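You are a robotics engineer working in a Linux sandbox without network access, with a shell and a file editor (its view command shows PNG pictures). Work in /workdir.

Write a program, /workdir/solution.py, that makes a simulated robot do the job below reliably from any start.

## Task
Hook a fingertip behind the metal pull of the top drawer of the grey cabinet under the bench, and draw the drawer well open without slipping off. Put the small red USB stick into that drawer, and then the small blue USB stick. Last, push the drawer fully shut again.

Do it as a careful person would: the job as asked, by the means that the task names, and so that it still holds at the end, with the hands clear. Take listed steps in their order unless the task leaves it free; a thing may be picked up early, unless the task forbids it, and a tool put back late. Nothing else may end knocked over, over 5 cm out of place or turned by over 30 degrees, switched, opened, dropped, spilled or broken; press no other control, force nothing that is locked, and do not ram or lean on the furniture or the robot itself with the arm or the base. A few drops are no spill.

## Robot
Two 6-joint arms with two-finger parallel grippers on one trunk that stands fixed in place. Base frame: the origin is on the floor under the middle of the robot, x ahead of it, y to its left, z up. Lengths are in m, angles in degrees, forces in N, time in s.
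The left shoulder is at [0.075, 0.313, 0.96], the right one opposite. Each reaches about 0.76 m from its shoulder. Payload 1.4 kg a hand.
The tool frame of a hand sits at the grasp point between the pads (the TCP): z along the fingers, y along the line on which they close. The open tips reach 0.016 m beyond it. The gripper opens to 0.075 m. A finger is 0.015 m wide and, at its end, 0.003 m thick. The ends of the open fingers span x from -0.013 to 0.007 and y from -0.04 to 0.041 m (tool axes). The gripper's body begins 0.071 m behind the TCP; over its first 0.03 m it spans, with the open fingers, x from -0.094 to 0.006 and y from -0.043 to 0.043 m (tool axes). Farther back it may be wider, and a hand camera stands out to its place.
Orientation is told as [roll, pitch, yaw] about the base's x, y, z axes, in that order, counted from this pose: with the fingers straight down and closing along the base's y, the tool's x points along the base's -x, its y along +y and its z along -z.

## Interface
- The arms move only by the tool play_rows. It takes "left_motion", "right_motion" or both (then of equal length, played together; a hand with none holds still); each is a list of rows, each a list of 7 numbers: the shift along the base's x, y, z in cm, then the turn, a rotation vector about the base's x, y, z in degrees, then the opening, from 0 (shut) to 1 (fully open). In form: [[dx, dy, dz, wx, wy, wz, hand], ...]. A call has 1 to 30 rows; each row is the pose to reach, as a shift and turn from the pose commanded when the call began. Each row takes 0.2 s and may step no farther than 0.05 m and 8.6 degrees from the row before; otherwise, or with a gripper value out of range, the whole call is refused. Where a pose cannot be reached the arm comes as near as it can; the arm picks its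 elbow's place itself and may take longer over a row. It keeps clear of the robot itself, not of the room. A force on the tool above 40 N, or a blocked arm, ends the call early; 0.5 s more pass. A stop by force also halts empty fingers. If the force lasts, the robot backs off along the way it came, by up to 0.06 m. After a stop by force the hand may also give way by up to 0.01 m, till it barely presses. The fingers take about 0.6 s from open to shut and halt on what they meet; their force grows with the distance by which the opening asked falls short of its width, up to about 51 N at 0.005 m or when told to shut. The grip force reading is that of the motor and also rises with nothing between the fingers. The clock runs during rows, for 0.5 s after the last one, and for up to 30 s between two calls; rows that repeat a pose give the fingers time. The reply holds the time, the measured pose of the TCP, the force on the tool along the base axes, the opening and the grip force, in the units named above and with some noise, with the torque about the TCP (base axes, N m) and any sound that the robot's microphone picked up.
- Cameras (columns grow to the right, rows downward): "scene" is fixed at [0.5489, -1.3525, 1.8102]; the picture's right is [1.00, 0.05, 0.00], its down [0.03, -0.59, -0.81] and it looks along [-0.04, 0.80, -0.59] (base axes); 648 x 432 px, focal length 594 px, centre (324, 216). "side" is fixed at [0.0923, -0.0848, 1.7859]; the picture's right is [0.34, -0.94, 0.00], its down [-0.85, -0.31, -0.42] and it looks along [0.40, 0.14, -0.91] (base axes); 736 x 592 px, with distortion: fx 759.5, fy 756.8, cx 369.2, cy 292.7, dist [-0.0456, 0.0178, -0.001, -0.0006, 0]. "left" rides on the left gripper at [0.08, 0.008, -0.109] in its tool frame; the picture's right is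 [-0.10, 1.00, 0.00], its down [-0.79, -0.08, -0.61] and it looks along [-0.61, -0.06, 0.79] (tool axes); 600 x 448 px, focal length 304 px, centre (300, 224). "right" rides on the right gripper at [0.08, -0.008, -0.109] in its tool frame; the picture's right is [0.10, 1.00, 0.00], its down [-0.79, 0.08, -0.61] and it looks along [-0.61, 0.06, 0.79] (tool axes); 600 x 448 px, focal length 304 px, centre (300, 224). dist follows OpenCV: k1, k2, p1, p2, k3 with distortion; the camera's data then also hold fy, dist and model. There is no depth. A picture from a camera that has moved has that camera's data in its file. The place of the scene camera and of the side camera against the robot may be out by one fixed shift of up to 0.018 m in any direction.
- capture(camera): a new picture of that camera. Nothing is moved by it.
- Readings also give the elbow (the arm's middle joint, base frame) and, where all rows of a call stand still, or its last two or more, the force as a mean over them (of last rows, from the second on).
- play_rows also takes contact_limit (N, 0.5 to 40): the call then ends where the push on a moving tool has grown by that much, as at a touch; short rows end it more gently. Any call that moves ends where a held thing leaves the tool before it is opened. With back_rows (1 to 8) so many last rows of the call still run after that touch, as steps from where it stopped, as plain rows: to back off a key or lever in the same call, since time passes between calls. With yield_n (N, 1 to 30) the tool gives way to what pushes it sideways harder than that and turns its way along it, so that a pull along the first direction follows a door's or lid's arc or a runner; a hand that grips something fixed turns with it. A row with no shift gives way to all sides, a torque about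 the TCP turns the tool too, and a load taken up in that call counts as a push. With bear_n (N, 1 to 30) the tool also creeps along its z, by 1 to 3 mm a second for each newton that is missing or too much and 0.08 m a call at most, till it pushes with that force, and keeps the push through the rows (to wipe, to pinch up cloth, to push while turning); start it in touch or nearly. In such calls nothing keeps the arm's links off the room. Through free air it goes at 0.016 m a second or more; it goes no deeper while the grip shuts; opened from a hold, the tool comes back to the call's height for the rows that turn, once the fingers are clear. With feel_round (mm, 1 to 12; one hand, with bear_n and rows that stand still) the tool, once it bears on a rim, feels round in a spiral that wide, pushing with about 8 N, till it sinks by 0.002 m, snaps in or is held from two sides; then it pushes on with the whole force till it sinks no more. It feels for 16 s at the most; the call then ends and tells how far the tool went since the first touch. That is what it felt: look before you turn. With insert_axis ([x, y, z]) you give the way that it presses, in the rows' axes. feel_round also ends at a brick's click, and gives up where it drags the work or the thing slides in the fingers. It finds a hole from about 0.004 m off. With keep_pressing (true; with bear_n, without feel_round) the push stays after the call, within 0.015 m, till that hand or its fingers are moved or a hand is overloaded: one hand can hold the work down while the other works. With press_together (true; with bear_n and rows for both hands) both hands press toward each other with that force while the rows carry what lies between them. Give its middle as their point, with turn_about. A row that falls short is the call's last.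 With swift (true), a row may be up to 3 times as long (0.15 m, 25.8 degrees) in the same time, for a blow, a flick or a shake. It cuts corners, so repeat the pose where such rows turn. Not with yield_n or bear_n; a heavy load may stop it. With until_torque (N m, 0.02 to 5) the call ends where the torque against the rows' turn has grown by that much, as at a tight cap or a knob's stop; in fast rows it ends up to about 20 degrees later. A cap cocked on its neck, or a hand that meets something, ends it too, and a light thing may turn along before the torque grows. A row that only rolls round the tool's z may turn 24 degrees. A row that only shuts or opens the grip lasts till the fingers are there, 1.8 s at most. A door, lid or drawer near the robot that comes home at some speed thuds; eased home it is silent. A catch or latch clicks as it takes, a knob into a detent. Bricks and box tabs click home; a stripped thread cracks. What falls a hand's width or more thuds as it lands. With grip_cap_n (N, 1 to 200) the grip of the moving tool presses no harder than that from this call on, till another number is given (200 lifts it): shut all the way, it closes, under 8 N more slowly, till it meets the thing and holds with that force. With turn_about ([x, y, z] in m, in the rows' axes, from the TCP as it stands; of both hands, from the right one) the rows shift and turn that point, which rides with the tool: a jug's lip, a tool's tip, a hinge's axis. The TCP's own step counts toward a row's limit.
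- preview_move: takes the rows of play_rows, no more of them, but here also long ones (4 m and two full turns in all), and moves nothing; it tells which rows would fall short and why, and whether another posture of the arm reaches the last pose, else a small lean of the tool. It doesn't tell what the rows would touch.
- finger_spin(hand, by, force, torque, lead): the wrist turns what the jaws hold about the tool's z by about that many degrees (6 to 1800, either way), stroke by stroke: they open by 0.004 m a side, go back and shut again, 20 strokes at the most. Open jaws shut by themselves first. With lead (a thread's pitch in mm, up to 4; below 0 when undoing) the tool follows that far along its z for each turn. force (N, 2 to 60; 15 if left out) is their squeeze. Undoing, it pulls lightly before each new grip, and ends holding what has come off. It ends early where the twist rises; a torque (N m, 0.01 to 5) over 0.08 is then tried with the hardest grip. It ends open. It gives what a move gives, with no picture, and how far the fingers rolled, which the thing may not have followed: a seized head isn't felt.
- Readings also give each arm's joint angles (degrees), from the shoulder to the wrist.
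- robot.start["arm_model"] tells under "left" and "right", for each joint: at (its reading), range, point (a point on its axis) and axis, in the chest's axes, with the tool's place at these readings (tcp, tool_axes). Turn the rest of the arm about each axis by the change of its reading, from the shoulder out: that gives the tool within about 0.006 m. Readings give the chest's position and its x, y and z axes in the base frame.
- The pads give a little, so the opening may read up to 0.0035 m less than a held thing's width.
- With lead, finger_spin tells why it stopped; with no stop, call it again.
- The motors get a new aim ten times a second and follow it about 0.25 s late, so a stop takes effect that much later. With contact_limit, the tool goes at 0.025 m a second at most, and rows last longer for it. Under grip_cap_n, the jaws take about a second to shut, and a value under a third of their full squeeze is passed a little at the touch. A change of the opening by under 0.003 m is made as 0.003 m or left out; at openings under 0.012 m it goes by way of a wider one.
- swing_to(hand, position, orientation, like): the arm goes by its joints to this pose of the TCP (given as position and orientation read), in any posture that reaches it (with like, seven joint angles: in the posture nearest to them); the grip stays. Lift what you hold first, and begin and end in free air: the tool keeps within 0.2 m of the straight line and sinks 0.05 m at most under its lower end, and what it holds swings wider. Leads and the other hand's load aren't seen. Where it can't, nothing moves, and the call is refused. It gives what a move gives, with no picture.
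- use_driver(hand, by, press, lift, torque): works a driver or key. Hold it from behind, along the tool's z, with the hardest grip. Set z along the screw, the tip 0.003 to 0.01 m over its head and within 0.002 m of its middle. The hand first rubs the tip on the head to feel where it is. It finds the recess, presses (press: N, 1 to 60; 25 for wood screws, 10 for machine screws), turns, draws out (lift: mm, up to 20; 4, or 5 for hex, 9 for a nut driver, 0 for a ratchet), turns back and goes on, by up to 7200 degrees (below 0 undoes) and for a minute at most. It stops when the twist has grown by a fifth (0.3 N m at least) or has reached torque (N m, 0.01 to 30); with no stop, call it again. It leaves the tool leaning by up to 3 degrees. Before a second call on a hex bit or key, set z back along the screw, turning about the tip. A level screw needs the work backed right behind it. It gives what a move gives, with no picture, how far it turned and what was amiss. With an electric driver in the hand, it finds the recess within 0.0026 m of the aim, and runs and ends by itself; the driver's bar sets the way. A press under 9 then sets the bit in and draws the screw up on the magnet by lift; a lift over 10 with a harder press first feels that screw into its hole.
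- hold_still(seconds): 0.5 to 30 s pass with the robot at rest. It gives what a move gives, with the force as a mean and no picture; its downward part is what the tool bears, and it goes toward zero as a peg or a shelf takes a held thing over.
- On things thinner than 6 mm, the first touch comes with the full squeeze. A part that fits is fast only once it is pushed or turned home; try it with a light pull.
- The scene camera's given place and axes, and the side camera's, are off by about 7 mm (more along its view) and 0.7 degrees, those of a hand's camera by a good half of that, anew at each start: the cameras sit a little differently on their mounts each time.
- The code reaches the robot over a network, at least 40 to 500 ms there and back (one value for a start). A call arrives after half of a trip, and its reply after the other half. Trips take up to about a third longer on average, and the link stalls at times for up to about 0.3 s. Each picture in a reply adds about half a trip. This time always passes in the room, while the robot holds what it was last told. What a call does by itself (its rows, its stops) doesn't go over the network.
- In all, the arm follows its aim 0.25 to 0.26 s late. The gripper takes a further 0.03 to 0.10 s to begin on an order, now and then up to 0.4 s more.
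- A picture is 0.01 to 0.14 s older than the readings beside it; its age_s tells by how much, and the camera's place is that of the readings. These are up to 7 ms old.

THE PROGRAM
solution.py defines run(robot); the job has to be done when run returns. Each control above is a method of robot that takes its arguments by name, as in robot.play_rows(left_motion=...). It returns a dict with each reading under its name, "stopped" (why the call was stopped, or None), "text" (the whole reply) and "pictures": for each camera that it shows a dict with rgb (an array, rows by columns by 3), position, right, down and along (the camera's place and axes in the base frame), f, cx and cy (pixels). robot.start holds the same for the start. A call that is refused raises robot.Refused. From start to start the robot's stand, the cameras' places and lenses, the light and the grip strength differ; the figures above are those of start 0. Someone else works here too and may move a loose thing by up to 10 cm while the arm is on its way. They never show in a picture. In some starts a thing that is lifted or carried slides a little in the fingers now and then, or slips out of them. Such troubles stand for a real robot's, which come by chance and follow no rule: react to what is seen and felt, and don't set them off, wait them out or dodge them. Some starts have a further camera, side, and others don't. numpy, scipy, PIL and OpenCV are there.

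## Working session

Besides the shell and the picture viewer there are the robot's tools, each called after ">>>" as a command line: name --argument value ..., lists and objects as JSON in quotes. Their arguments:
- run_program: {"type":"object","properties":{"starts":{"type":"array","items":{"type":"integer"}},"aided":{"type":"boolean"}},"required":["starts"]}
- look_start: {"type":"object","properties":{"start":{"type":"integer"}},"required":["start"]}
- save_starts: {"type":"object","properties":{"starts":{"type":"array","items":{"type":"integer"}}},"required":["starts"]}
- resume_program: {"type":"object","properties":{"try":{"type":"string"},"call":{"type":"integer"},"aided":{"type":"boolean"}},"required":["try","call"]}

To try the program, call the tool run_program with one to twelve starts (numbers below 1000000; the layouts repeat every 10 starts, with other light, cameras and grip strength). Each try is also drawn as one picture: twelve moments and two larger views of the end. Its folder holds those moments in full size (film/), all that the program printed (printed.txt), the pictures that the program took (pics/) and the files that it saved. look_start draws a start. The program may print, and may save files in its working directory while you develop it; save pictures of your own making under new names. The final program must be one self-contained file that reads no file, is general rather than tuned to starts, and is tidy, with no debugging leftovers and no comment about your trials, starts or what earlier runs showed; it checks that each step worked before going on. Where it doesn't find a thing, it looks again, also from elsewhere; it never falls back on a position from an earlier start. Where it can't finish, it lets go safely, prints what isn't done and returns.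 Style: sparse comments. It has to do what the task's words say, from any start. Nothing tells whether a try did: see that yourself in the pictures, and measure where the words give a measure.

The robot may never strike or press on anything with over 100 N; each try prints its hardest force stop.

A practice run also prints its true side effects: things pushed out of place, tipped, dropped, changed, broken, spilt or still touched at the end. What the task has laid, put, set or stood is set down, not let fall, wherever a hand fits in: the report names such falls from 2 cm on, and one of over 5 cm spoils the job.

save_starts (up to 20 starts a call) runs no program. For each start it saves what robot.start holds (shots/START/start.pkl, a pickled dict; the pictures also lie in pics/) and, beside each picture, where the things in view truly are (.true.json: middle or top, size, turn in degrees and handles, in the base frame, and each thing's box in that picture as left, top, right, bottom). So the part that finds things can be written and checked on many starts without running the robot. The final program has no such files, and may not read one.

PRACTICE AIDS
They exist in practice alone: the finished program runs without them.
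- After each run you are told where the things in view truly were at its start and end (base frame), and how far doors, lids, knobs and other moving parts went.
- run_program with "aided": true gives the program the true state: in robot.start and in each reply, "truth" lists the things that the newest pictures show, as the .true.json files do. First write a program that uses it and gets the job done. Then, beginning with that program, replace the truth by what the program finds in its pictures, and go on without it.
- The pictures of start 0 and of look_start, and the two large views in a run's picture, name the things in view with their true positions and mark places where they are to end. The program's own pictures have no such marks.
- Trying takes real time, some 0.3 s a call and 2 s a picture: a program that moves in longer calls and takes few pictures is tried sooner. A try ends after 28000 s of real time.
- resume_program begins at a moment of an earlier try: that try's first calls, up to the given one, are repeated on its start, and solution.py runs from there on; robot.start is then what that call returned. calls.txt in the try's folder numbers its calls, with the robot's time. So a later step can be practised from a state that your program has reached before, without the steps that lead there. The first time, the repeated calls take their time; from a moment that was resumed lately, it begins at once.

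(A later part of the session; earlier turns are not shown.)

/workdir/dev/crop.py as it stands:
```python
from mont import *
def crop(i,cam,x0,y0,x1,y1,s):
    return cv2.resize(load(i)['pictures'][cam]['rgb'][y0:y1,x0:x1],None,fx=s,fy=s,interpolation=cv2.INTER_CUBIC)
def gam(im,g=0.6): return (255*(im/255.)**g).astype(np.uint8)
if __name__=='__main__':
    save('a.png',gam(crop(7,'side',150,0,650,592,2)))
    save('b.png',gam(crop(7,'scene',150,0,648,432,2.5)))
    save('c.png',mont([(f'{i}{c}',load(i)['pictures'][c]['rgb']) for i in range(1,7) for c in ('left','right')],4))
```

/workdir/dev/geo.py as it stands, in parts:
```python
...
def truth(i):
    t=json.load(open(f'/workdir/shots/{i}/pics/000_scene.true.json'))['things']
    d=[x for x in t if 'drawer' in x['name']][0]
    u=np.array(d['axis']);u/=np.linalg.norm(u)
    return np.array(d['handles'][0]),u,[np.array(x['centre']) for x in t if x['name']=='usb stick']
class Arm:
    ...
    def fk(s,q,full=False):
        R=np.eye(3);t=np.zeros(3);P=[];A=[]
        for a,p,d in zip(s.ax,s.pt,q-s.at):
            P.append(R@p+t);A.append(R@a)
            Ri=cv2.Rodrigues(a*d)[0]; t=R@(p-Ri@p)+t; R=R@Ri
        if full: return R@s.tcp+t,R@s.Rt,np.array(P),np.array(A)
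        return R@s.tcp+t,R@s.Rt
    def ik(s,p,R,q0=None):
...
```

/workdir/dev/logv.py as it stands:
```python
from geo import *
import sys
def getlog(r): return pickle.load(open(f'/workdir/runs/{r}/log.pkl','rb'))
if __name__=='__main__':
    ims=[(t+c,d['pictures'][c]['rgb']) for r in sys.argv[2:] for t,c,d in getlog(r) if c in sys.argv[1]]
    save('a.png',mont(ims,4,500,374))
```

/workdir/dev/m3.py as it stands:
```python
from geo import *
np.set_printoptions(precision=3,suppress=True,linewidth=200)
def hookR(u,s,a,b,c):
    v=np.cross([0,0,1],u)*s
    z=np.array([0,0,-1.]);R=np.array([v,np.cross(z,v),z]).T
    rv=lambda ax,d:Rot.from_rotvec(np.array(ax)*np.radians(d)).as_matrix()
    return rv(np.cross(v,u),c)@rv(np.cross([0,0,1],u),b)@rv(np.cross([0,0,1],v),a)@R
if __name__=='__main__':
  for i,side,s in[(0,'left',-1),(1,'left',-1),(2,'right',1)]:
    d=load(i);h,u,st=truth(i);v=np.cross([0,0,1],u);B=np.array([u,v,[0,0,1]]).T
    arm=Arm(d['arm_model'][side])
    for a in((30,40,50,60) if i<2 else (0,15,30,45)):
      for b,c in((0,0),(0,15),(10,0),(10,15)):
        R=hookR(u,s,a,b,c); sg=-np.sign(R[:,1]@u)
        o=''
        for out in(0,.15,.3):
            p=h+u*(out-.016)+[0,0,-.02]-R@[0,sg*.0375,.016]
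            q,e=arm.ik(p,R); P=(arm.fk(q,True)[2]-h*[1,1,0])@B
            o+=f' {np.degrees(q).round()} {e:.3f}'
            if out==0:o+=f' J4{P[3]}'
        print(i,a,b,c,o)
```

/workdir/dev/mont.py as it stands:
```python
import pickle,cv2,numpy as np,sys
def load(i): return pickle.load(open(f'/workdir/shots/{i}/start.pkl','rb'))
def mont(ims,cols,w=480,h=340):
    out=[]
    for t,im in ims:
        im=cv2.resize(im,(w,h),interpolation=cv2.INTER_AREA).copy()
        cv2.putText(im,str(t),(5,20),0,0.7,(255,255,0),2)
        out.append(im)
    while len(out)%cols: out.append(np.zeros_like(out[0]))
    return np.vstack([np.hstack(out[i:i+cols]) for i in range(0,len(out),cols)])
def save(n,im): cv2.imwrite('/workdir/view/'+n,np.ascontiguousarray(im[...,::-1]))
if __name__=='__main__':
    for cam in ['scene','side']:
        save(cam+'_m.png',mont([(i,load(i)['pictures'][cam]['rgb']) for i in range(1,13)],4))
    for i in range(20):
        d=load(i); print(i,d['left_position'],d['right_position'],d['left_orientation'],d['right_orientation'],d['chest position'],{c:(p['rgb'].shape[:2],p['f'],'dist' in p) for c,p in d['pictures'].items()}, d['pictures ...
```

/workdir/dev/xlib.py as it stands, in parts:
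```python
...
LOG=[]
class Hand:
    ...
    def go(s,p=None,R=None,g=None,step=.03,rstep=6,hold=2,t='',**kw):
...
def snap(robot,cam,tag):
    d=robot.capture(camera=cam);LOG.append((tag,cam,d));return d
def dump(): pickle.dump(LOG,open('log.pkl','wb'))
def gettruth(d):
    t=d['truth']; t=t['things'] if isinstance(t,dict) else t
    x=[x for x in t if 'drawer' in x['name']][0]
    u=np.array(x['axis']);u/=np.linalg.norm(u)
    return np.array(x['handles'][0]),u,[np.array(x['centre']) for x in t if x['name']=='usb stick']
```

```bash
cd /workdir/dev; cat > m6.py <<'E'
from geo import *
from m3 import hookR
np.set_printoptions(precision=3,suppress=True,linewidth=200)
def poly(ps,step=.01):
    o=[]
    for a,b in zip(ps,ps[1:]):
        a,b=np.array(a),np.array(b);o+=list(np.linspace(a,b,int(np.linalg.norm(b-a)/step)+2))
    return o
def tool(g):
    P=[]
    for s in(1,-1):
        P+=poly([(.006,s*g,-.068),(.005,s*g,.016),(-.004,s*g,.016),(-.045,s*g,-.03),(-.094,s*g,-.055),(-.094,s*g,-.068)],.004)
        P+=poly([(.006,s*(g+.025),-.068),(.006,s*(g+.022),-.045),(.005,s*(g+.003),.016),(-.004,s*(g+.003),.016),(-.045,s*(g+.006),-.03),(-.094,s*(g+.02),-.058),(-.094,s*(g+.02),-.068),(.006,s*(g+.025),-.068)],.004)
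        for z in(-.071,-.092):P+=poly([(-.094,s*.043,z),(.006,s*.043,z)])
    P=[(*p,0) for p in P]
    P+=[(-.044,0,z,.03) for z in np.arange(-.10,-.19,-.015)]+[(-.08,0,-.11,.018),(.085,0,-.112,.028),(.04,0,-.11,.015)]
    return np.array(P)
def body(arm,q,T):
    p,R,P,A=arm.fk(q,True)
    S=[np.c_[T[:,:3]@R.T+p,T[:,3]]]
    c=p+R@[-.044,0,-.166];n=P[4]-c;n/=np.linalg.norm(n)
    W=[(*(c+n*.062),.044),(*(P[3]+A[3]*.02),.04),(*(P[3]-A[3]*.02),.04)]+[(*x,.04) for x in np.linspace(P[3],P[2],6)]
    return np.vstack(S+[np.array(W)])
def boxd(X,lo,hi):
    d=np.maximum(np.array(lo)-X,X-np.array(hi));return np.linalg.norm(np.maximum(d,0),axis=1)+np.minimum(d.max(1),0)
bow=np.array(poly([(0,.055),(.018,.052),(.029,.048),(.036,.037),(.04,.015),(.04,-.015),(.036,-.037),(.029,-.048),(.018,-.052),(0,-.055)],.003));bow=np.c_[bow,np.full(len(bow),.552)]
if __name__=='__main__':
  T=tool(.0375)
  for i,side,s in[(0,'left',-1),(1,'left',-1),(2,'right',1)]:
    d=load(i);h,u,st=truth(i);v=np.cross([0,0,1],u);B=np.array([u,v,[0,0,1]]).T;o=h*[1,1,0]-u*.04
    arm=Arm(d['arm_model'][side])
    for a in[(35,40,45,50),(25,35,45),(15,25,35)][i]:
     for b in(10,15,20,25):
      t=''
      for c in(-20,-10,0):
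        R=hookR(u,s,a,b,c); sg=-np.sign(R[:,1]@u)
        t+=f' | c{c}'
        for up in(.02,-.025):
            p=o+u*(.017+max(up,0)*.3)+[0,0,.552+up]-R@[0,sg*.039,.016]
            q,e=arm.ik(p,R);S=body(arm,q,T);X=(S[:,:3]-o)@B
            bench=np.minimum(boxd(X,(-1,-.32,.71),(.05,2,.74)),boxd(X,(-1,-.3,.665),(.03,2,.71)))-S[:,3]
            cab=boxd(X,(-1,-.18,0),(0,.18,.62))-S[:,3]
            pl=(np.linalg.norm(X[:,None]-bow,axis=2).min(1)-S[:,3]-.005).min()
            t+=f' q3 {np.degrees(q[2]):3.0f} be{bench.min()*1000:3.0f} ca{cab.min()*1000:3.0f}'+(f' pl{pl*1000:3.0f}' if up<0 else '')
      print(i,a,b,t)
E
python3 m6.py
```

```text
0 35 10  | c-20 q3  54 be-16 ca -9 q3  38 be-56 ca-15 pl 10 | c-10 q3  53 be-10 ca  4 q3  38 be-39 ca -4 pl 11 | c0 q3  49 be-10 ca 11 q3  32 be-24 ca  5 pl  9
0 35 15  | c-20 q3  59 be-15 ca -5 q3  45 be-41 ca-11 pl  8 | c-10 q3  57 be -5 ca  9 q3  42 be-23 ca  2 pl  8 | c0 q3  51 be -3 ca 15 q3  35 be -9 ca  9 pl  7
0 35 20  | c-20 q3  63 be-11 ca -1 q3  50 be-26 ca -7 pl  5 | c-10 q3  59 be  1 ca 13 q3  45 be -8 ca  7 pl  6 | c0 q3  52 be  4 ca 20 q3  36 be  6 ca 14 pl  4
0 35 25  | c-20 q3  66 be -3 ca  2 q3  53 be-13 ca -4 pl  3 | c-10 q3  61 be  8 ca 17 q3  47 be  6 ca 11 pl  3 | c0 q3  53 be 11 ca 20 q3  35 be 20 ca 14 pl  2
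0 40 10  | c-20 q3  60 be-23 ca-12 q3  46 be-57 ca-18 pl 11 | c-10 q3  60 be-13 ca  3 q3  47 be-42 ca -6 pl 11 | c0 q3  58 be -9 ca 10 q3  45 be-25 ca  4 pl  8
0 40 15  | c-20 q3  64 be-20 ca -9 q3  52 be-47 ca-15 pl  9 | c-10 q3  63 be-10 ca  7 q3  51 be-27 ca -0 pl  9 | c0 q3  60 be -2 ca 14 q3  46 be-10 ca  8 pl  6
0 40 20  | c-20 q3  67 be-19 ca -7 q3  55 be-34 ca-13 pl  6 | c-10 q3  65 be -2 ca 11 q3  53 be-13 ca  5 pl  6 | c0 q3  60 be  4 ca 18 q3  46 be  4 ca 12 pl  3
0 40 25  | c-20 q3  70 be-12 ca -5 q3  57 be-20 ca-11 pl  3 | c-10 q3  66 be  7 ca 15 q3  53 be  0 ca  9 pl  3 | c0 q3  60 be 12 ca 20 q3  46 be 18 ca 14 pl  1
0 45 10  | c-20 q3  64 be-29 ca-15 q3  51 be-52 ca-21 pl  9 | c-10 q3  66 be-18 ca  1 q3  53 be-46 ca -7 pl  7 | c0 q3  65 be -9 ca 10 q3  52 be-26 ca  3 pl  6
0 45 15  | c-20 q3  68 be-25 ca-14 q3  55 be-48 ca-20 pl  7 | c-10 q3  68 be-16 ca  5 q3  56 be-32 ca -2 pl  6 | c0 q3  66 be -2 ca 13 q3  53 be-11 ca  7 pl  3
0 45 20  | c-20 q3  70 be-27 ca-12 q3  58 be-41 ca-18 pl  6 | c-10 q3  69 be -8 ca  9 q3  57 be-18 ca  3 pl  4 | c0 q3  66 be  4 ca 17 q3  53 be  2 ca 11 pl  1
0 45 25  | c-20 q3  72 be-21 ca-11 q3  60 be-27 ca-17 pl  4 | c-10 q3  70 be  2 ca 13 q3  58 be -5 ca  7 pl  2 | c0 q3  66 be 12 ca 20 q3  52 be 15 ca 14 pl -1
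0 50 10  | c-20 q3  67 be-36 ca-18 q3  55 be-46 ca-24 pl  4 | c-10 q3  70 be-24 ca -1 q3  57 be-49 ca -9 pl  3 | c0 q3  69 be-12 ca  9 q3  57 be-26 ca  2 pl  2
0 50 15  | c-20 q3  70 be-31 ca-18 q3  58 be-42 ca-24 pl  3 | c-10 q3  71 be-23 ca  2 q3  59 be-36 ca -5 pl  2 | c0 q3  70 be -3 ca 12 q3  57 be-13 ca  6 pl  1
0 50 20  | c-20 q3  72 be-36 ca-17 q3  60 be-37 ca-23 pl  1 | c-10 q3  72 be-15 ca  6 q3  60 be-22 ca  0 pl  0 | c0 q3  70 be  5 ca 16 q3  57 be -0 ca 10 pl -2
0 50 25  | c-20 q3  74 be-30 ca-17 q3  61 be-28 ca-23 pl -0 | c-10 q3  73 be -5 ca 10 q3  60 be -9 ca  4 pl -1 | c0 q3  70 be 12 ca 19 q3  56 be 13 ca 13 pl -3
1 25 10  | c-20 q3  64 be-11 ca  4 q3  54 be-45 ca -7 pl  8 | c-10 q3  62 be -7 ca  8 q3  51 be-34 ca -0 pl 10 | c0 q3  58 be -9 ca 13 q3  45 be-25 ca  6 pl 11
1 25 15  | c-20 q3  69 be -8 ca  8 q3  59 be-29 ca -1 pl  6 | c-10 q3  66 be -2 ca 13 q3  55 be-17 ca  6 pl  7 | c0 q3  60 be -3 ca 17 q3  48 be -8 ca 11 pl  8
1 25 20  | c-20 q3  73 be  0 ca 12 q3  63 be-14 ca  4 pl  3 | c-10 q3  68 be  3 ca 17 q3  58 be -1 ca 10 pl  5 | c0 q3  61 be  4 ca 21 q3  49 be  8 ca 15 pl  5
1 25 25  | c-20 q3  76 be  7 ca 16 q3  66 be  1 ca  9 pl  1 | c-10 q3  70 be  9 ca 20 q3  59 be 14 ca 14 pl  2 | c0 q3  62 be 11 ca 21 q3  49 be 23 ca 15 pl  3
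1 35 10  | c-20 q3  76 be-16 ca -9 q3  66 be-58 ca-15 pl 10 | c-10 q3  76 be-10 ca  4 q3  66 be-41 ca -4 pl 11 | c0 q3  74 be-10 ca 11 q3  64 be-26 ca  5 pl 10
1 35 15  | c-20 q3  79 be-16 ca -5 q3  70 be-43 ca-11 pl  8 | c-10 q3  78 be -6 ca  9 q3  69 be-25 ca  2 pl  8 | c0 q3  75 be -3 ca 15 q3  65 be-10 ca  9 pl  7
1 35 20  | c-20 q3  82 be-13 ca -1 q3  73 be-28 ca -7 pl  5 | c-10 q3  80 be  1 ca 13 q3  70 be-10 ca  7 pl  6 | c0 q3  76 be  4 ca 20 q3  66 be  5 ca 14 pl  4
1 35 25  | c-20 q3  84 be -5 ca  2 q3  74 be-14 ca -4 pl  3 | c-10 q3  81 be  8 ca 17 q3  71 be  4 ca 11 pl  3 | c0 q3  76 be 11 ca 20 q3  65 be 19 ca 14 pl  2
1 45 10  | c-20 q3  82 be-29 ca-15 q3  73 be-51 ca-21 pl  9 | c-10 q3  84 be-18 ca  1 q3  74 be-48 ca -7 pl  7 | c0 q3  84 be -9 ca 10 q3  74 be-27 ca  3 pl  6
1 45 15  | c-20 q3  85 be-26 ca-14 q3  75 be-47 ca-20 pl  7 | c-10 q3  86 be-17 ca  5 q3  76 be-33 ca -2 pl  6 | c0 q3  84 be -2 ca 13 q3  74 be-13 ca  7 pl  3
1 45 20  | c-20 q3  87 be-29 ca-12 q3  77 be-42 ca-18 pl  6 | c-10 q3  87 be-10 ca  9 q3  77 be-20 ca  3 pl  4 | c0 q3  84 be  4 ca 17 q3  74 be  1 ca 11 pl  1
1 45 25  | c-20 q3  89 be-23 ca-11 q3  78 be-28 ca-17 pl  4 | c-10 q3  87 be  1 ca 13 q3  77 be -6 ca  7 pl  2 | c0 q3  84 be 12 ca 20 q3  74 be 14 ca 14 pl -1
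2 15 10  | c-20 q3 109 be-22 ca  9 q3 103 be-32 ca -1 pl  6 | c-10 q3 107 be -6 ca 11 q3 100 be-27 ca  3 pl  8 | c0 q3 103 be -9 ca 14 q3  96 be-24 ca  7 pl 11
2 15 15  | c-20 q3 112 be-13 ca 13 q3 105 be-16 ca  5 pl  4 | c-10 q3 108 be -1 ca 16 q3 101 be-10 ca  8 pl  6 | c0 q3 104 be -3 ca 19 q3  97 be -7 ca 12 pl  8
2 15 20  | c-20 q3 114 be -5 ca 17 q3 106 be  0 ca 10 pl  2 | c-10 q3 109 be  4 ca 20 q3 102 be  7 ca 14 pl  3 | c0 q3 104 be  4 ca 21 q3  97 be 10 ca 15 pl  6
2 15 25  | c-20 q3 115 be  4 ca 20 q3 107 be 16 ca 14 pl -1 | c-10 q3 110 be  9 ca 20 q3 102 be 23 ca 14 pl  1 | c0 q3 104 be 11 ca 21 q3  97 be 27 ca 15 pl  3
2 25 10  | c-20 q3 117 be-11 ca  4 q3 110 be-46 ca -7 pl  8 | c-10 q3 116 be -7 ca  8 q3 109 be-35 ca -0 pl 10 | c0 q3 114 be -9 ca 13 q3 107 be-25 ca  6 pl 11
2 25 15  | c-20 q3 119 be -8 ca  8 q3 112 be-30 ca -1 pl  6 | c-10 q3 117 be -2 ca 13 q3 110 be-17 ca  6 pl  7 | c0 q3 114 be -3 ca 17 q3 107 be -8 ca 11 pl  8
2 25 20  | c-20 q3 121 be -0 ca 12 q3 113 be-14 ca  4 pl  3 | c-10 q3 118 be  3 ca 17 q3 110 be -1 ca 10 pl  5 | c0 q3 115 be  4 ca 21 q3 107 be  9 ca 15 pl  5
2 25 25  | c-20 q3 122 be  7 ca 16 q3 113 be  1 ca  9 pl  1 | c-10 q3 118 be  9 ca 20 q3 110 be 15 ca 14 pl  2 | c0 q3 114 be 11 ca 21 q3 106 be 24 ca 15 pl  3
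2 35 10  | c-20 q3 122 be-16 ca -9 q3 114 be-59 ca-15 pl 10 | c-10 q3 122 be-10 ca  4 q3 114 be-43 ca -4 pl 11 | c0 q3 121 be-10 ca 11 q3 113 be-27 ca  5 pl 10
2 35 15  | c-20 q3 124 be-17 ca -5 q3 116 be-45 ca-11 pl  8 | c-10 q3 123 be -7 ca  9 q3 115 be-26 ca  2 pl  8 | c0 q3 122 be -3 ca 15 q3 114 be-10 ca  9 pl  7
2 35 20  | c-20 q3 125 be-14 ca -1 q3 116 be-30 ca -7 pl  5 | c-10 q3 124 be  1 ca 13 q3 115 be-11 ca  7 pl  6 | c0 q3 121 be  4 ca 20 q3 113 be  5 ca 14 pl  4
2 35 25  | c-20 q3 126 be -6 ca  2 q3 117 be-16 ca -4 pl  3 | c-10 q3 124 be  8 ca 17 q3 115 be  4 ca 11 pl  3 | c0 q3 121 be 11 ca 20 q3 112 be 20 ca 14 pl  2
```

```bash
cd /workdir/dev; cat > x2.py <<'E'
def run(robot):
    h,u,st=gettruth(robot.start);v=np.cross(Z,u);o=h*[1,1,0]-u*.04
    side,s=('left',-1) if u[1]<0 else ('right',1)
    other='right' if side=='left' else 'left'
    A=Hand(robot,side);B=Hand(robot,other)
    d=B.go([.25,s*.4,.98])
    def tip(R,out,lat,up):
        sg=-np.sign(R[:,1]@u); return o+u*out+v*s*lat+Z*(up+.552)-R@[0,sg*.039,.016]
    a0=40 if h[0]>.6 else 32 if h[0]>.5 else 22
    def to(a,b,c,out,lat,up,cams=(),**kw):
        R=hookR(u,s,a,b,c);p=tip(R,out,lat,up);q,e=A.arm.ik(p,R)
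        if e>.002: print('unreach');return
        A.go(p,R,t=f'{b} {out} {up}',**kw)
        for c_ in cams:snap(robot,c_,f'{b}_{out}_{up}');LOG[-1][2]['read']=A.d
    to(10,0,40,.17,.15,.3,[side])
    to(20,15,30,.15,.08,.12,[side])
    to(a0,28,0,.09,.0,.07,[side])
    to(a0,28,0,.038,.0,.025,[side,'scene','side'],step=.01)
    to(a0,28,0,.014,.0,-.022,[side,'scene','side'],step=.005)
    for out,b in[(.025,28),(.035,27),(.045,25),(.055,22),(.07,17),(.09,10),(.12,0)]:
        to(a0,b,0,out,.0,-.024,[side],step=.005,rstep=2)
    to(a0,0,0,.2,.0,-.024,[],step=.01)
    to(a0,0,0,.35,.0,-.024,[side,'scene','side'],step=.01)
    to(a0,0,0,.33,.0,-.024,[],step=.005)
    to(a0,0,0,.33,.0,.08,[side],step=.01)
    to(10,0,0,.2,.08,.2,[side])
    to(10,0,40,.25,.15,.3,[side,'scene','side'])
    dump()
E
cat xlib.py x2.py > ../solution.py
```

```text
(no output)
```

>>> run_program --starts '[5,7,0]' --aided true

```text
start 5: the program ran to its end; ended at 43 s after 43 calls; force stops 0; side effects: none; picture: runs/003_start5/film.png
truly, at the start (base frame, m): top parts cabinet drawer middle [0.566, -0.283, 0.536], slid to 0.0 (shut 0.0, open 0.375); usb stick middle [0.541, -0.188, 0.744], turned -135.0 degrees; usb stick middle [0.612, -0.117, 0.744], turned -135.0 degrees; screwdriver middle [0.633, -0.442, 0.751], turned -133.0 degrees; coin cell middle [0.503, -0.532, 0.752], turned -135.0 degrees; wide supply plug middle [0.694, -0.375, 0.745], turned -150.0 degrees; spare motherboard middle [0.559, -0.604, 0.76], turned -135.0 degrees; supply tester middle [0.799, -0.276, 0.751], turned -131.0 degrees
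truly, at the end (base frame, m): top parts cabinet drawer middle [0.566, -0.283, 0.536], slid to 0.0 (shut 0.0, open 0.375); usb stick middle [0.541, -0.188, 0.744], turned -135.0 degrees; usb stick middle [0.612, -0.117, 0.744], turned -135.0 degrees
truly, parts that move: top parts cabinet drawer slides from 0 (shut) to 375 (open) mm: 0 at the start, 0 to 0 on the way, 0 at the end
.4] F [ 0.7 -0.1  0.8] M [-0.01, 0.07, -0.02] gap 0.0749 0.1 None
28 0.038 0.025 right t 10.8 p [ 0.2591 -0.1142  0.7831] lag [-146.8   18.2  211.3] [ 16.7  16.3 -37.4] F [0.7 0.5 1.7] M [-0.02, 0.03, -0.04] gap 0.0749 0.0 None
28 0.014 -0.022 right t 12.9 p [ 0.259  -0.1143  0.783 ] lag [-163.9   35.   258.2] [ 16.6  16.4 -37.3] F [0.1 0.6 1.3] M [-0.01, -0.01, -0.06] gap 0.0749 0.1 None
28 0.025 -0.024 right t 15.1 p [ 0.2567 -0.112   0.783 ] lag [-158.4   29.6  260.2] [ 16.6  16.3 -36.8] F [-0.3 -0.7  1.2] M [0.02, 0.03, 0.03] gap 0.0749 0.0 None
27 0.035 -0.024 right t 17.3 p [ 0.2504 -0.1069  0.7826] lag [-157.6   27.5  259.1] [ 15.8  16.3 -36.5] F [ 0.3 -1.4  0.7] M [0.01, -0.04, 0.0] gap 0.0749 0.0 None
25 0.045 -0.024 right t 19.4 p [ 0.2419 -0.1013  0.7825] lag [-158.9   26.   257.5] [ 14.6  17.5 -36.7] F [-0.1 -1.3  1. ] M [0.0, 0.0, 0.01] gap 0.0749 0.2 None
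22 0.055 -0.024 right t 21.5 p [ 0.234  -0.0957  0.7824] lag [-159.7   24.4  255.3] [ 12.6  18.8 -36.5] F [-1.  -0.9 -1.6] M [0.0, -0.02, 0.03] gap 0.0749 0.1 None
17 0.07 -0.024 right t 23.8 p [ 0.223  -0.0854  0.7855] lag [-160.1   24.2  254.7] [ 10.3  21.  -36.4] F [-0.3 -1.  -2.2] M [0.01, -0.06, 0.08] gap 0.0749 0.0 None
10 0.09 -0.024 right t 26.2 p [ 0.2097 -0.0702  0.7921] lag [-159.7   25.7  256.3] [  7.6  24.1 -35. ] F [ 0.8  0.9 -1.4] M [-0.04, -0.04, 0.02] gap 0.0749 0.1 None
0 0.12 -0.024 right t 29.1 p [ 0.1901 -0.0504  0.8013] lag [-159.5   25.7  258.5] [  3.3  28.3 -32.5] F [-0.7  0.4  0.3] M [-0.07, 0.0, 0.03] gap 0.0749 0.1 None
0 0.2 -0.024 right t 30.8 p [ 0.178  -0.0381  0.802 ] lag [-115.   -18.6  259.2] [  3.7  28.8 -32.5] F [-0.1 -0.5  0.8] M [-0.02, 0.04, 0.01] gap 0.0749 0.1 None
0 0.35 -0.024 right t 31.8 p [ 0.178  -0.0381  0.802 ] lag [  -9.  -124.6  259.2] [  3.7  28.8 -32.5] F [-0.3 -0.3  0.3] M [-0.02, 0.03, 0.02] gap 0.0749 0.0 None
0 0.33 -0.024 right t 34.8 p [ 0.1941 -0.0488  0.8011] lag [  -7.  -121.2  258.3] [  4.2  28.  -32.7] F [0.1 0.9 0.6] M [-0.05, -0.02, -0.02] gap 0.0749 0.1 None
0 0.33 0.08 right t 38.3 p [ 0.1914 -0.0527  0.8998] lag [  -9.7 -125.1  253. ] [  3.1  28.6 -32.7] F [-0.8 -0.9 -1.3] M [0.02, -0.04, 0.06] gap 0.0749 0.0 None
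0 0.2 0.2 right t 40.8 p [ 0.2251 -0.184   1.0135] lag [ -13.7 -110.2  245.7] [ -0.   23.  -36.5] F [-4.2 -0.6 -3.6] M [0.04, -0.05, -0.04] gap 0.0749 0.1 None
0 0.25 0.3 right t 42.2 p [ 0.225  -0.184   1.0137] lag [  47.7 -109.   145.9] [ 7.7 21.3  2.2] F [ 0.4  0.4 -1.1] M [0.0, -0.03, 0.0] gap 0.0749 0.1 None

start 7: the program ran to its end; ended at 63 s after 43 calls; force stops 0; side effects: none; picture: runs/003_start7/film.png
truly, at the start (base frame, m): top parts cabinet drawer middle [0.707, 0.213, 0.536], slid to 0.0 (shut 0.0, open 0.375); usb stick middle [0.612, 0.188, 0.744], turned -45.0 degrees; usb stick middle [0.541, 0.259, 0.744], turned -45.0 degrees; supply tester middle [0.7, 0.446, 0.751], turned -41.0 degrees
truly, at the end (base frame, m): top parts cabinet drawer middle [0.505, 0.01, 0.536], slid to 0.2866 (shut 0.0, open 0.375); usb stick middle [0.612, 0.188, 0.744], turned -45.0 degrees; top parts cabinet drawer inside top [0.562, 0.067, 0.516], turned -45.0 degrees; usb stick middle [0.541, 0.259, 0.744], turned -45.0 degrees; pen middle [0.458, -0.008, 0.521], turned -34.0 degrees; masking tape middle [0.588, 0.095, 0.528], turned -13.0 degrees
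truly, parts that move: top parts cabinet drawer slides from 0 (shut) to 375 (open) mm: 0 at the start, 0 to 286.6 on the way, 286.6 at the end; second parts cabinet drawer slides from 0 (shut) to 375 (open) mm: 0 at the start, 0 to 0 on the way, 0 at the end; third parts cabinet drawer slides from 0 (shut) to 375 (open) mm: 0 at the start, 0 to 0 on the way, 0 at the end; fourth parts cabinet drawer slides from 0 (shut) to 375 (open) mm: 0 at the start, 0 to 0 on the way, 0 at the end; fifth parts cabinet drawer slides from 0 (shut) to 375 (open) mm: 0 at the start, 0 to 0 on the way, 0 at the end
8 0.6806] lag [-0.2 -0.3  4.2] [-0.4  0.   0.4] F [-2.7  3.1  2. ] M [-0.06, 0.03, 0.03] gap 0.075 0.1 None
28 0.09 0.07 left t 12.0 p [0.5114 0.0244 0.6223] lag [ 1.6 -2.4  6.6] [-0.1 -0.2  0.4] F [-2.   1.5  3.4] M [0.03, 0.0, 0.05] gap 0.075 0.1 None
28 0.038 0.025 left t 15.2 p [0.5473 0.0624 0.5749] lag [ 0.7 -1.2  4.2] [-0.1 -0.2  0.2] F [-4.6  1.5  3.5] M [0.01, 0.04, 0.06] gap 0.075 0.0 None
28 0.014 -0.022 left t 20.3 p [0.567  0.0773 0.5299] lag [ 3.5 -3.2  6.2] [-0.5 -0.8  0.2] F [-3.9  2.8  4.9] M [-0.03, -0.1, 0.04] gap 0.075 0.1 None
28 0.025 -0.024 left t 23.8 p [0.5618 0.0706 0.5277] lag [ 6.  -2.1  6. ] [-0.4 -0.6 -0.4] F [ 1.4 -0.1  1.8] M [0.0, 0.02, -0.04] gap 0.075 0.1 None
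27 0.035 -0.024 left t 26.2 p [0.5603 0.0685 0.528 ] lag [11.7  2.9  5.6] [-0.2 -2.1  0.2] F [ 5.  -0.2 -3.8] M [-0.05, 0.07, -0.15] gap 0.075 0.2 None
25 0.045 -0.024 left t 28.6 p [0.5581 0.0669 0.5297] lag [16.7  8.5  5.9] [ 0.3 -3.1  1.1] F [ 5.4  1.  -4.8] M [-0.08, 0.06, -0.17] gap 0.075 0.2 None
22 0.055 -0.024 left t 31.0 p [0.5545 0.065  0.5334] lag [20.3 13.8  7.4] [ 1.2 -3.8  1.8] F [ 8.5  0.8 -4.8] M [-0.03, 0.03, -0.15] gap 0.075 0.4 None
17 0.07 -0.024 left t 33.6 p [0.55   0.0598 0.5378] lag [26.4 19.2  8.2] [ 2.1 -5.   2.8] F [ 7.7  1.8 -5.2] M [-0.04, -0.02, -0.14] gap 0.075 0.2 None
10 0.09 -0.024 left t 36.4 p [0.5333 0.0441 0.5419] lag [23.5 17.3  7.3] [ 2.4 -4.1  2.6] F [ 3.1  3.1 -1.2] M [0.05, -0.08, -0.05] gap 0.075 0.5 None
0 0.12 -0.024 left t 39.5 p [0.5132 0.022  0.5458] lag [23.3 15.2  4.2] [ 2.3 -4.3  2.1] F [ 4.2  1.6 -2.6] M [0.15, -0.15, -0.01] gap 0.075 0.6 None
0 0.2 -0.024 left t 43.1 p [ 0.4537 -0.0376  0.5443] lag [20.4 12.1  2.7] [ 1.8 -3.5  1.8] F [ 5.2 -0.2 -2.2] M [0.08, -0.05, -0.09] gap 0.075 0.1 None
0 0.35 -0.024 left t 47.3 p [ 0.3443 -0.1443  0.545 ] lag [17.1 11.5  3.4] [ 1.7 -2.4  1.4] F [0.9 5.4 3.9] M [0.0, 0.03, -0.11] gap 0.075 0.1 None
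0 0.33 -0.024 left t 51.0 p [ 0.3452 -0.1419  0.5422] lag [ 3.8 -0.3  0.6] [ 0.4 -1.1  0.5] F [ 1.7 -2.6 -2.7] M [0.1, 0.0, 0.01] gap 0.075 0.0 None
0 0.33 0.08 left t 54.5 p [ 0.3409 -0.1388  0.6384] lag [-0.5  2.8 -7.2] [ 0.6 -0.2 -0. ] F [ 1. -2. -2.] M [-0.03, -0.06, 0.02] gap 0.075 0.1 None
0 0.2 0.2 left t 57.7 p [0.3783 0.0051 0.7613] lag [-2.5  2.3 -6.5] [0.6 0.6 0.3] F [ 2.4 -2.5 -3.3] M [-0.03, -0.01, 0.05] gap 0.075 0.1 None
0 0.25 0.3 left t 60.9 p [0.3205 0.0032 0.8639] lag [ 1.2 -0.8 -3.9] [ 0.   0.2 -0.4] F [ 2.5 -3.2  0.2] M [-0.01, 0.03, -0.04] gap 0.075 0.0 None

start 0: the program ran to its end; ended at 58 s after 43 calls; force stops 0; side effects: none; picture: runs/003_start0/film.png
truly, at the start (base frame, m): top parts cabinet drawer middle [0.743, 0.177, 0.536], slid to 0.0 (shut 0.0, open 0.375); usb stick middle [0.647, 0.152, 0.744], turned -45.0 degrees; usb stick middle [0.577, 0.223, 0.744], turned -45.0 degrees
truly, at the end (base frame, m): top parts cabinet drawer middle [0.545, -0.021, 0.536], slid to 0.2797 (shut 0.0, open 0.375); usb stick middle [0.647, 0.152, 0.744], turned -45.0 degrees; top parts cabinet drawer inside top [0.602, 0.036, 0.516], turned -45.0 degrees; usb stick middle [0.577, 0.223, 0.744], turned -45.0 degrees; pen middle [0.498, -0.038, 0.521], turned -34.0 degrees; masking tape middle [0.628, 0.064, 0.528], turned -13.0 degrees
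truly, parts that move: top parts cabinet drawer slides from 0 (shut) to 375 (open) mm: 0 at the start, 0 to 279.7 on the way, 279.7 at the end; second parts cabinet drawer slides from 0 (shut) to 375 (open) mm: 0 at the start, 0 to 0 on the way, 0 at the end; third parts cabinet drawer slides from 0 (shut) to 375 (open) mm: 0 at the start, 0 to 0 on the way, 0 at the end; fourth parts cabinet drawer slides from 0 (shut) to 375 (open) mm: 0 at the start, 0 to 0 on the way, 0 at the end; fifth parts cabinet drawer slides from 0 (shut) to 375 (open) mm: 0 at the start, 0 to 0 on the way, 0 at the end
 1.3  5.9] [-0.7  0.   0.3] F [-4.   4.7  1.7] M [-0.03, 0.08, 0.05] gap 0.075 0.0 None
28 0.09 0.07 left t 14.0 p [ 0.5481 -0.0108  0.6222] lag [ 4.1 -3.3  7.7] [-0.5 -0.7  0.4] F [ 0.6 -0.9  1.1] M [0.0, 0.03, 0.04] gap 0.075 0.0 None
28 0.038 0.025 left t 16.9 p [0.5832 0.0271 0.5763] lag [ 2.5 -2.2  6.8] [-0.5 -0.8  0.5] F [-5.1  3.1  4.2] M [-0.05, -0.04, 0.07] gap 0.075 0.2 None
28 0.014 -0.022 left t 21.2 p [0.5998 0.0424 0.5285] lag [ 2.1 -3.8  6. ] [-0.5 -0.8  0.5] F [-6.2  2.9  4.7] M [-0.01, -0.07, 0.09] gap 0.075 0.1 None
28 0.025 -0.024 left t 24.0 p [0.5948 0.0374 0.5251] lag [ 4.9 -1.1  4.6] [-0.3 -0.5 -0.1] F [-5.   4.1  5.2] M [0.0, -0.06, -0.06] gap 0.075 0.0 None
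27 0.035 -0.024 left t 26.1 p [0.5926 0.0341 0.5262] lag [9.8 2.8 5. ] [-0.4 -1.9  0.3] F [ 4.9 -0.6 -3. ] M [-0.07, -0.01, -0.11] gap 0.075 0.1 None
25 0.045 -0.024 left t 28.2 p [0.5906 0.0324 0.5282] lag [15.1  8.3  5.6] [ 0.2 -2.7  0.8] F [ 7.5 -2.  -5.9] M [-0.05, 0.05, -0.19] gap 0.075 0.0 None
22 0.055 -0.024 left t 30.3 p [0.5862 0.0301 0.5326] lag [17.9 13.3  7.8] [ 0.4 -3.3  1.6] F [ 8.   0.3 -4.6] M [-0.05, -0.03, -0.14] gap 0.075 0.0 None
17 0.07 -0.024 left t 32.6 p [0.5822 0.026  0.5377] lag [24.6 19.8  9.4] [ 1.7 -4.7  3.1] F [ 5.3  2.8 -3.1] M [0.0, -0.03, -0.1] gap 0.075 0.0 None
10 0.09 -0.024 left t 35.1 p [0.5724 0.0159 0.5421] lag [28.7 23.6  8.8] [ 2.1 -4.8  3.9] F [ 7.   0.7 -3.7] M [0.0, -0.04, -0.08] gap 0.075 0.2 None
0 0.12 -0.024 left t 37.7 p [ 0.5499 -0.0088  0.547 ] lag [26.3 19.1  6.7] [ 2.2 -4.2  3.3] F [ 5.8  1.4 -1.6] M [0.11, -0.13, 0.01] gap 0.075 0.5 None
0 0.2 -0.024 left t 40.8 p [ 0.4897 -0.0708  0.5462] lag [22.7 13.6  5.9] [ 1.4 -3.2  2.5] F [ 6.2 -0.9 -1.6] M [0.08, -0.01, -0.06] gap 0.075 0.0 None
0 0.35 -0.024 left t 44.9 p [ 0.3811 -0.1789  0.5466] lag [20.2 11.6  6.3] [ 2.1 -2.5  2.4] F [-1.2  8.1  5.9] M [0.02, -0.03, -0.04] gap 0.075 0.5 None
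0 0.33 -0.024 left t 47.9 p [ 0.3823 -0.1777  0.543 ] lag [ 7.2 -1.3  2.7] [ 0.2 -1.6  0.9] F [ 3.5 -4.8 -3.3] M [0.14, -0.04, 0.0] gap 0.075 0.1 None
0 0.33 0.08 left t 51.2 p [ 0.3773 -0.174   0.6385] lag [ 2.2  2.4 -5.8] [ 0.4 -0.1  0.3] F [ 2.7 -4.6 -4. ] M [-0.02, -0.03, -0.01] gap 0.075 0.0 None
0 0.2 0.2 left t 54.1 p [ 0.4128 -0.0299  0.7622] lag [-3.   3.3 -5.6] [0.7 0.3 0.4] F [-0.7 -1.2 -1.5] M [0.01, -0.01, 0.04] gap 0.075 0.1 None
0 0.25 0.3 left t 57.0 p [ 0.3551 -0.0328  0.8635] lag [ 0.8 -0.8 -4.3] [-0.1  0.4 -0.1] F [ 4.2 -3.8 -0.5] M [-0.03, 0.05, -0.03] gap 0.075 0.1 None
```

```bash
cd /workdir/dev; head -5 ../runs/003_start5/printed.txt; cat > m7.py <<'E'
from logv import *
from crop import gam
L=getlog('003_start0')
ims=[(t+c,gam(d['pictures'][c]['rgb'],.8)) for t,c,d in L if c=='left']
save('a.png',mont(ims,4,500,374))
L7=getlog('003_start7')
save('b.png',mont([(t+c,gam(d['pictures'][c]['rgb'],.8)) for t,c,d in [L[-4],L[-3],L[-1],L7[-4],L7[-2],L7[-1]]],3,680,520))
for t,c,d in getlog('003_start5')[:3]:print(d['read']['text'][:3000] if t.startswith('15') else '', [k for k in d['read']])
print(L[-1][2]['truth']); print(L[-4][2]['truth'])
E
python3 m7.py
```

```text
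 left t 3.5 p [0.2482 0.4007 0.9801] lag [-1.8  0.7  0.1] [0.7 0.1 0.1] F [-1.6 -1.9 -1.4] M [0.06, 0.03, 0.06] gap 0.0749 0.0 None
0 0.17 0.3 right t 6.2 p [ 0.233  -0.1311  0.8678] lag [-0.8  0.4  0. ] [0.  0.7 0.4] F [ 1.9  2.4 -0.4] M [0.03, 0.06, 0.03] gap 0.0749 0.0 None
15 0.15 0.12 right t 8.2 p [ 0.2592 -0.1142  0.7832] lag [-28.4 -18.1 106.8] [ 7.7  6.7 -6.7] F [ 1.1 -0.2  0.9] M [-0.01, 0.08, -0.06] gap 0.0749 0.0 None
28 0.09 0.07 right t 9.5 p [ 0.2591 -0.1142  0.7831] lag [-110.   -18.6  166.3] [ 16.7  16.3 -37.4] F [ 0.7 -0.1  0.8] M [-0.01, 0.07, -0.02] gap 0.0749 0.1 None
28 0.038 0.025 right t 10.8 p [ 0.2591 -0.1142  0.7831] lag [-146.8   18.2  211.3] [ 16.7  16.3 -37.4] F [0.7 0.5 1.7] M [-0.02, 0.03, -0.04] gap 0.0749 0.0 None
 ['stopped', 'text', 'time', 'left_position', 'left_orientation', 'left_wrist_force', 'left_mean force', 'left_moment', 'left_finger_gap', 'left_finger_force', 'left_joint angles', 'left_elbow', 'right_position', 'right_orientation', 'right_wrist_force', 'right_mean force', 'right_moment', 'right_finger_gap', 'right_finger_force', 'right_joint angles', 'right_elbow', "right joints allow a turn about the tool's z of", 'chest position', 'chest axes', 'truth', 'pictures']
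time: 8.2
left_position: [0.2483, 0.4007, 0.9802]
left_orientation: [0.2, 0.3, -0.1]
left_wrist_force: [-2.5, -1.0, -1.2]
left_moment: [0.07, 0.0, 0.01]
left_finger_gap: 0.0749
left_finger_force: 0.2
left_joint angles: [-23.2, -4.0, 0.0, 108.4, 75.8, 90.3, -23.3]
left_elbow: [0.062, 0.3011, 1.223]
right_position: [0.2592, -0.1142, 0.7832]
right_orientation: [-6.3, -14.9, 10.8]
right_wrist_force: [1.1, -0.2, 0.9]
right_moment: [-0.01, 0.08, -0.06]
right_finger_gap: 0.0749
right_finger_force: 0.0
right_joint angles: [46.1, 17.5, 0.0, 133.2, 20.7, 103.7, 35.1]
right_elbow: [0.1289, -0.2279, 1.2119]
right hand out of reach, approached as far as the arm can: row 4 (row 4: the arm would meet the robot's body; short by 0.024 m and 3.0 degrees)
right joints allow a turn about the tool's z of: [0.0, -90.0]
chest position: [-0.0002, 0.0001, 0.9599]
chest axes: [[1.0, 0.0, 0.0], [0.0, 1.0, 0.0], [0.0, 0.0, 1.0]] ['stopped', 'text', 'time', 'left_position', 'left_orientation', 'left_wrist_force', 'left_moment', 'left_finger_gap', 'left_finger_force', 'left_joint angles', 'left_elbow', 'right_position', 'right_orientation', 'right_wrist_force', 'right_moment', 'right_finger_gap', 'right_finger_force', 'right_joint angles', 'right_elbow', 'right hand out of reach, approached as far as the arm can', "right joints allow a turn about the tool's z of", 'chest position', 'chest axes', 'truth', 'pictures']
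 ['stopped', 'text', 'time', 'left_position', 'left_orientation', 'left_wrist_force', 'left_moment', 'left_finger_gap', 'left_finger_force', 'left_joint angles', 'left_elbow', 'right_position', 'right_orientation', 'right_wrist_force', 'right_moment', 'right_finger_gap', 'right_finger_force', 'right_joint angles', 'right_elbow', 'right hand out of reach, approached as far as the arm can', "right joints allow a turn about the tool's z of", 'chest position', 'chest axes', 'truth', 'pictures']
[{'name': 'top parts cabinet drawer', 'centre': [0.545, -0.021, 0.536], 'handles': [[0.417, -0.148, 0.552]], 'moves': 'slides', 'axis': [-0.71, -0.71, 0.0], 'now': 0.2797, 'shut_open': [0.0, 0.375]}, {'name': 'usb stick', 'centre': [0.647, 0.152, 0.744], 'size': [0.018, 0.009, 0.053], 'yaw': -45.0, 'tilt': 90, 'foot_top_z': [0.74, 0.749]}, {'name': 'top parts cabinet drawer inside', 'top': [0.602, 0.036, 0.516], 'size': [0.28, 0.402], 'yaw': -45.0}, {'name': 'usb stick', 'centre': [0.577, 0.223, 0.744], 'size': [0.018, 0.009, 0.053], 'yaw': -45.0, 'tilt': 90, 'foot_top_z': [0.74, 0.749]}, {'name': 'pen', 'centre': [0.498, -0.038, 0.521], 'size': [0.142, 0.012, 0.01], 'yaw': -34.0, 'tilt': 0, 'foot_top_z': [0.515, 0.526]}, {'name': 'masking tape', 'centre': [0.628, 0.064, 0.528], 'size': [0.112, 0.112, 0.025], 'yaw': -13.0, 'tilt': 0, 'foot_top_z': [0.515, 0.54]}]
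[{'name': 'top parts cabinet drawer', 'centre': [0.545, -0.021, 0.536], 'handles': [[0.417, -0.148, 0.552]], 'moves': 'slides', 'axis': [-0.71, -0.71, 0.0], 'now': 0.2797, 'shut_open': [0.0, 0.375]}, {'name': 'usb stick', 'centre': [0.647, 0.152, 0.744], 'size': [0.018, 0.009, 0.053], 'yaw': -45.0, 'tilt': 90, 'foot_top_z': [0.74, 0.749]}, {'name': 'top parts cabinet drawer inside', 'top': [0.602, 0.036, 0.516], 'size': [0.28, 0.402], 'yaw': -45.0}, {'name': 'usb stick', 'centre': [0.577, 0.223, 0.744], 'size': [0.018, 0.009, 0.053], 'yaw': -45.0, 'tilt': 90, 'foot_top_z': [0.74, 0.749]}, {'name': 'pen', 'centre': [0.498, -0.038, 0.521], 'size': [0.142, 0.012, 0.01], 'yaw': -34.0, 'tilt': 0, 'foot_top_z': [0.515, 0.526]}, {'name': 'masking tape', 'centre': [0.628, 0.064, 0.528], 'size': [0.112, 0.112, 0.025], 'yaw': -13.0, 'tilt': 0, 'foot_top_z': [0.515, 0.54]}]
```

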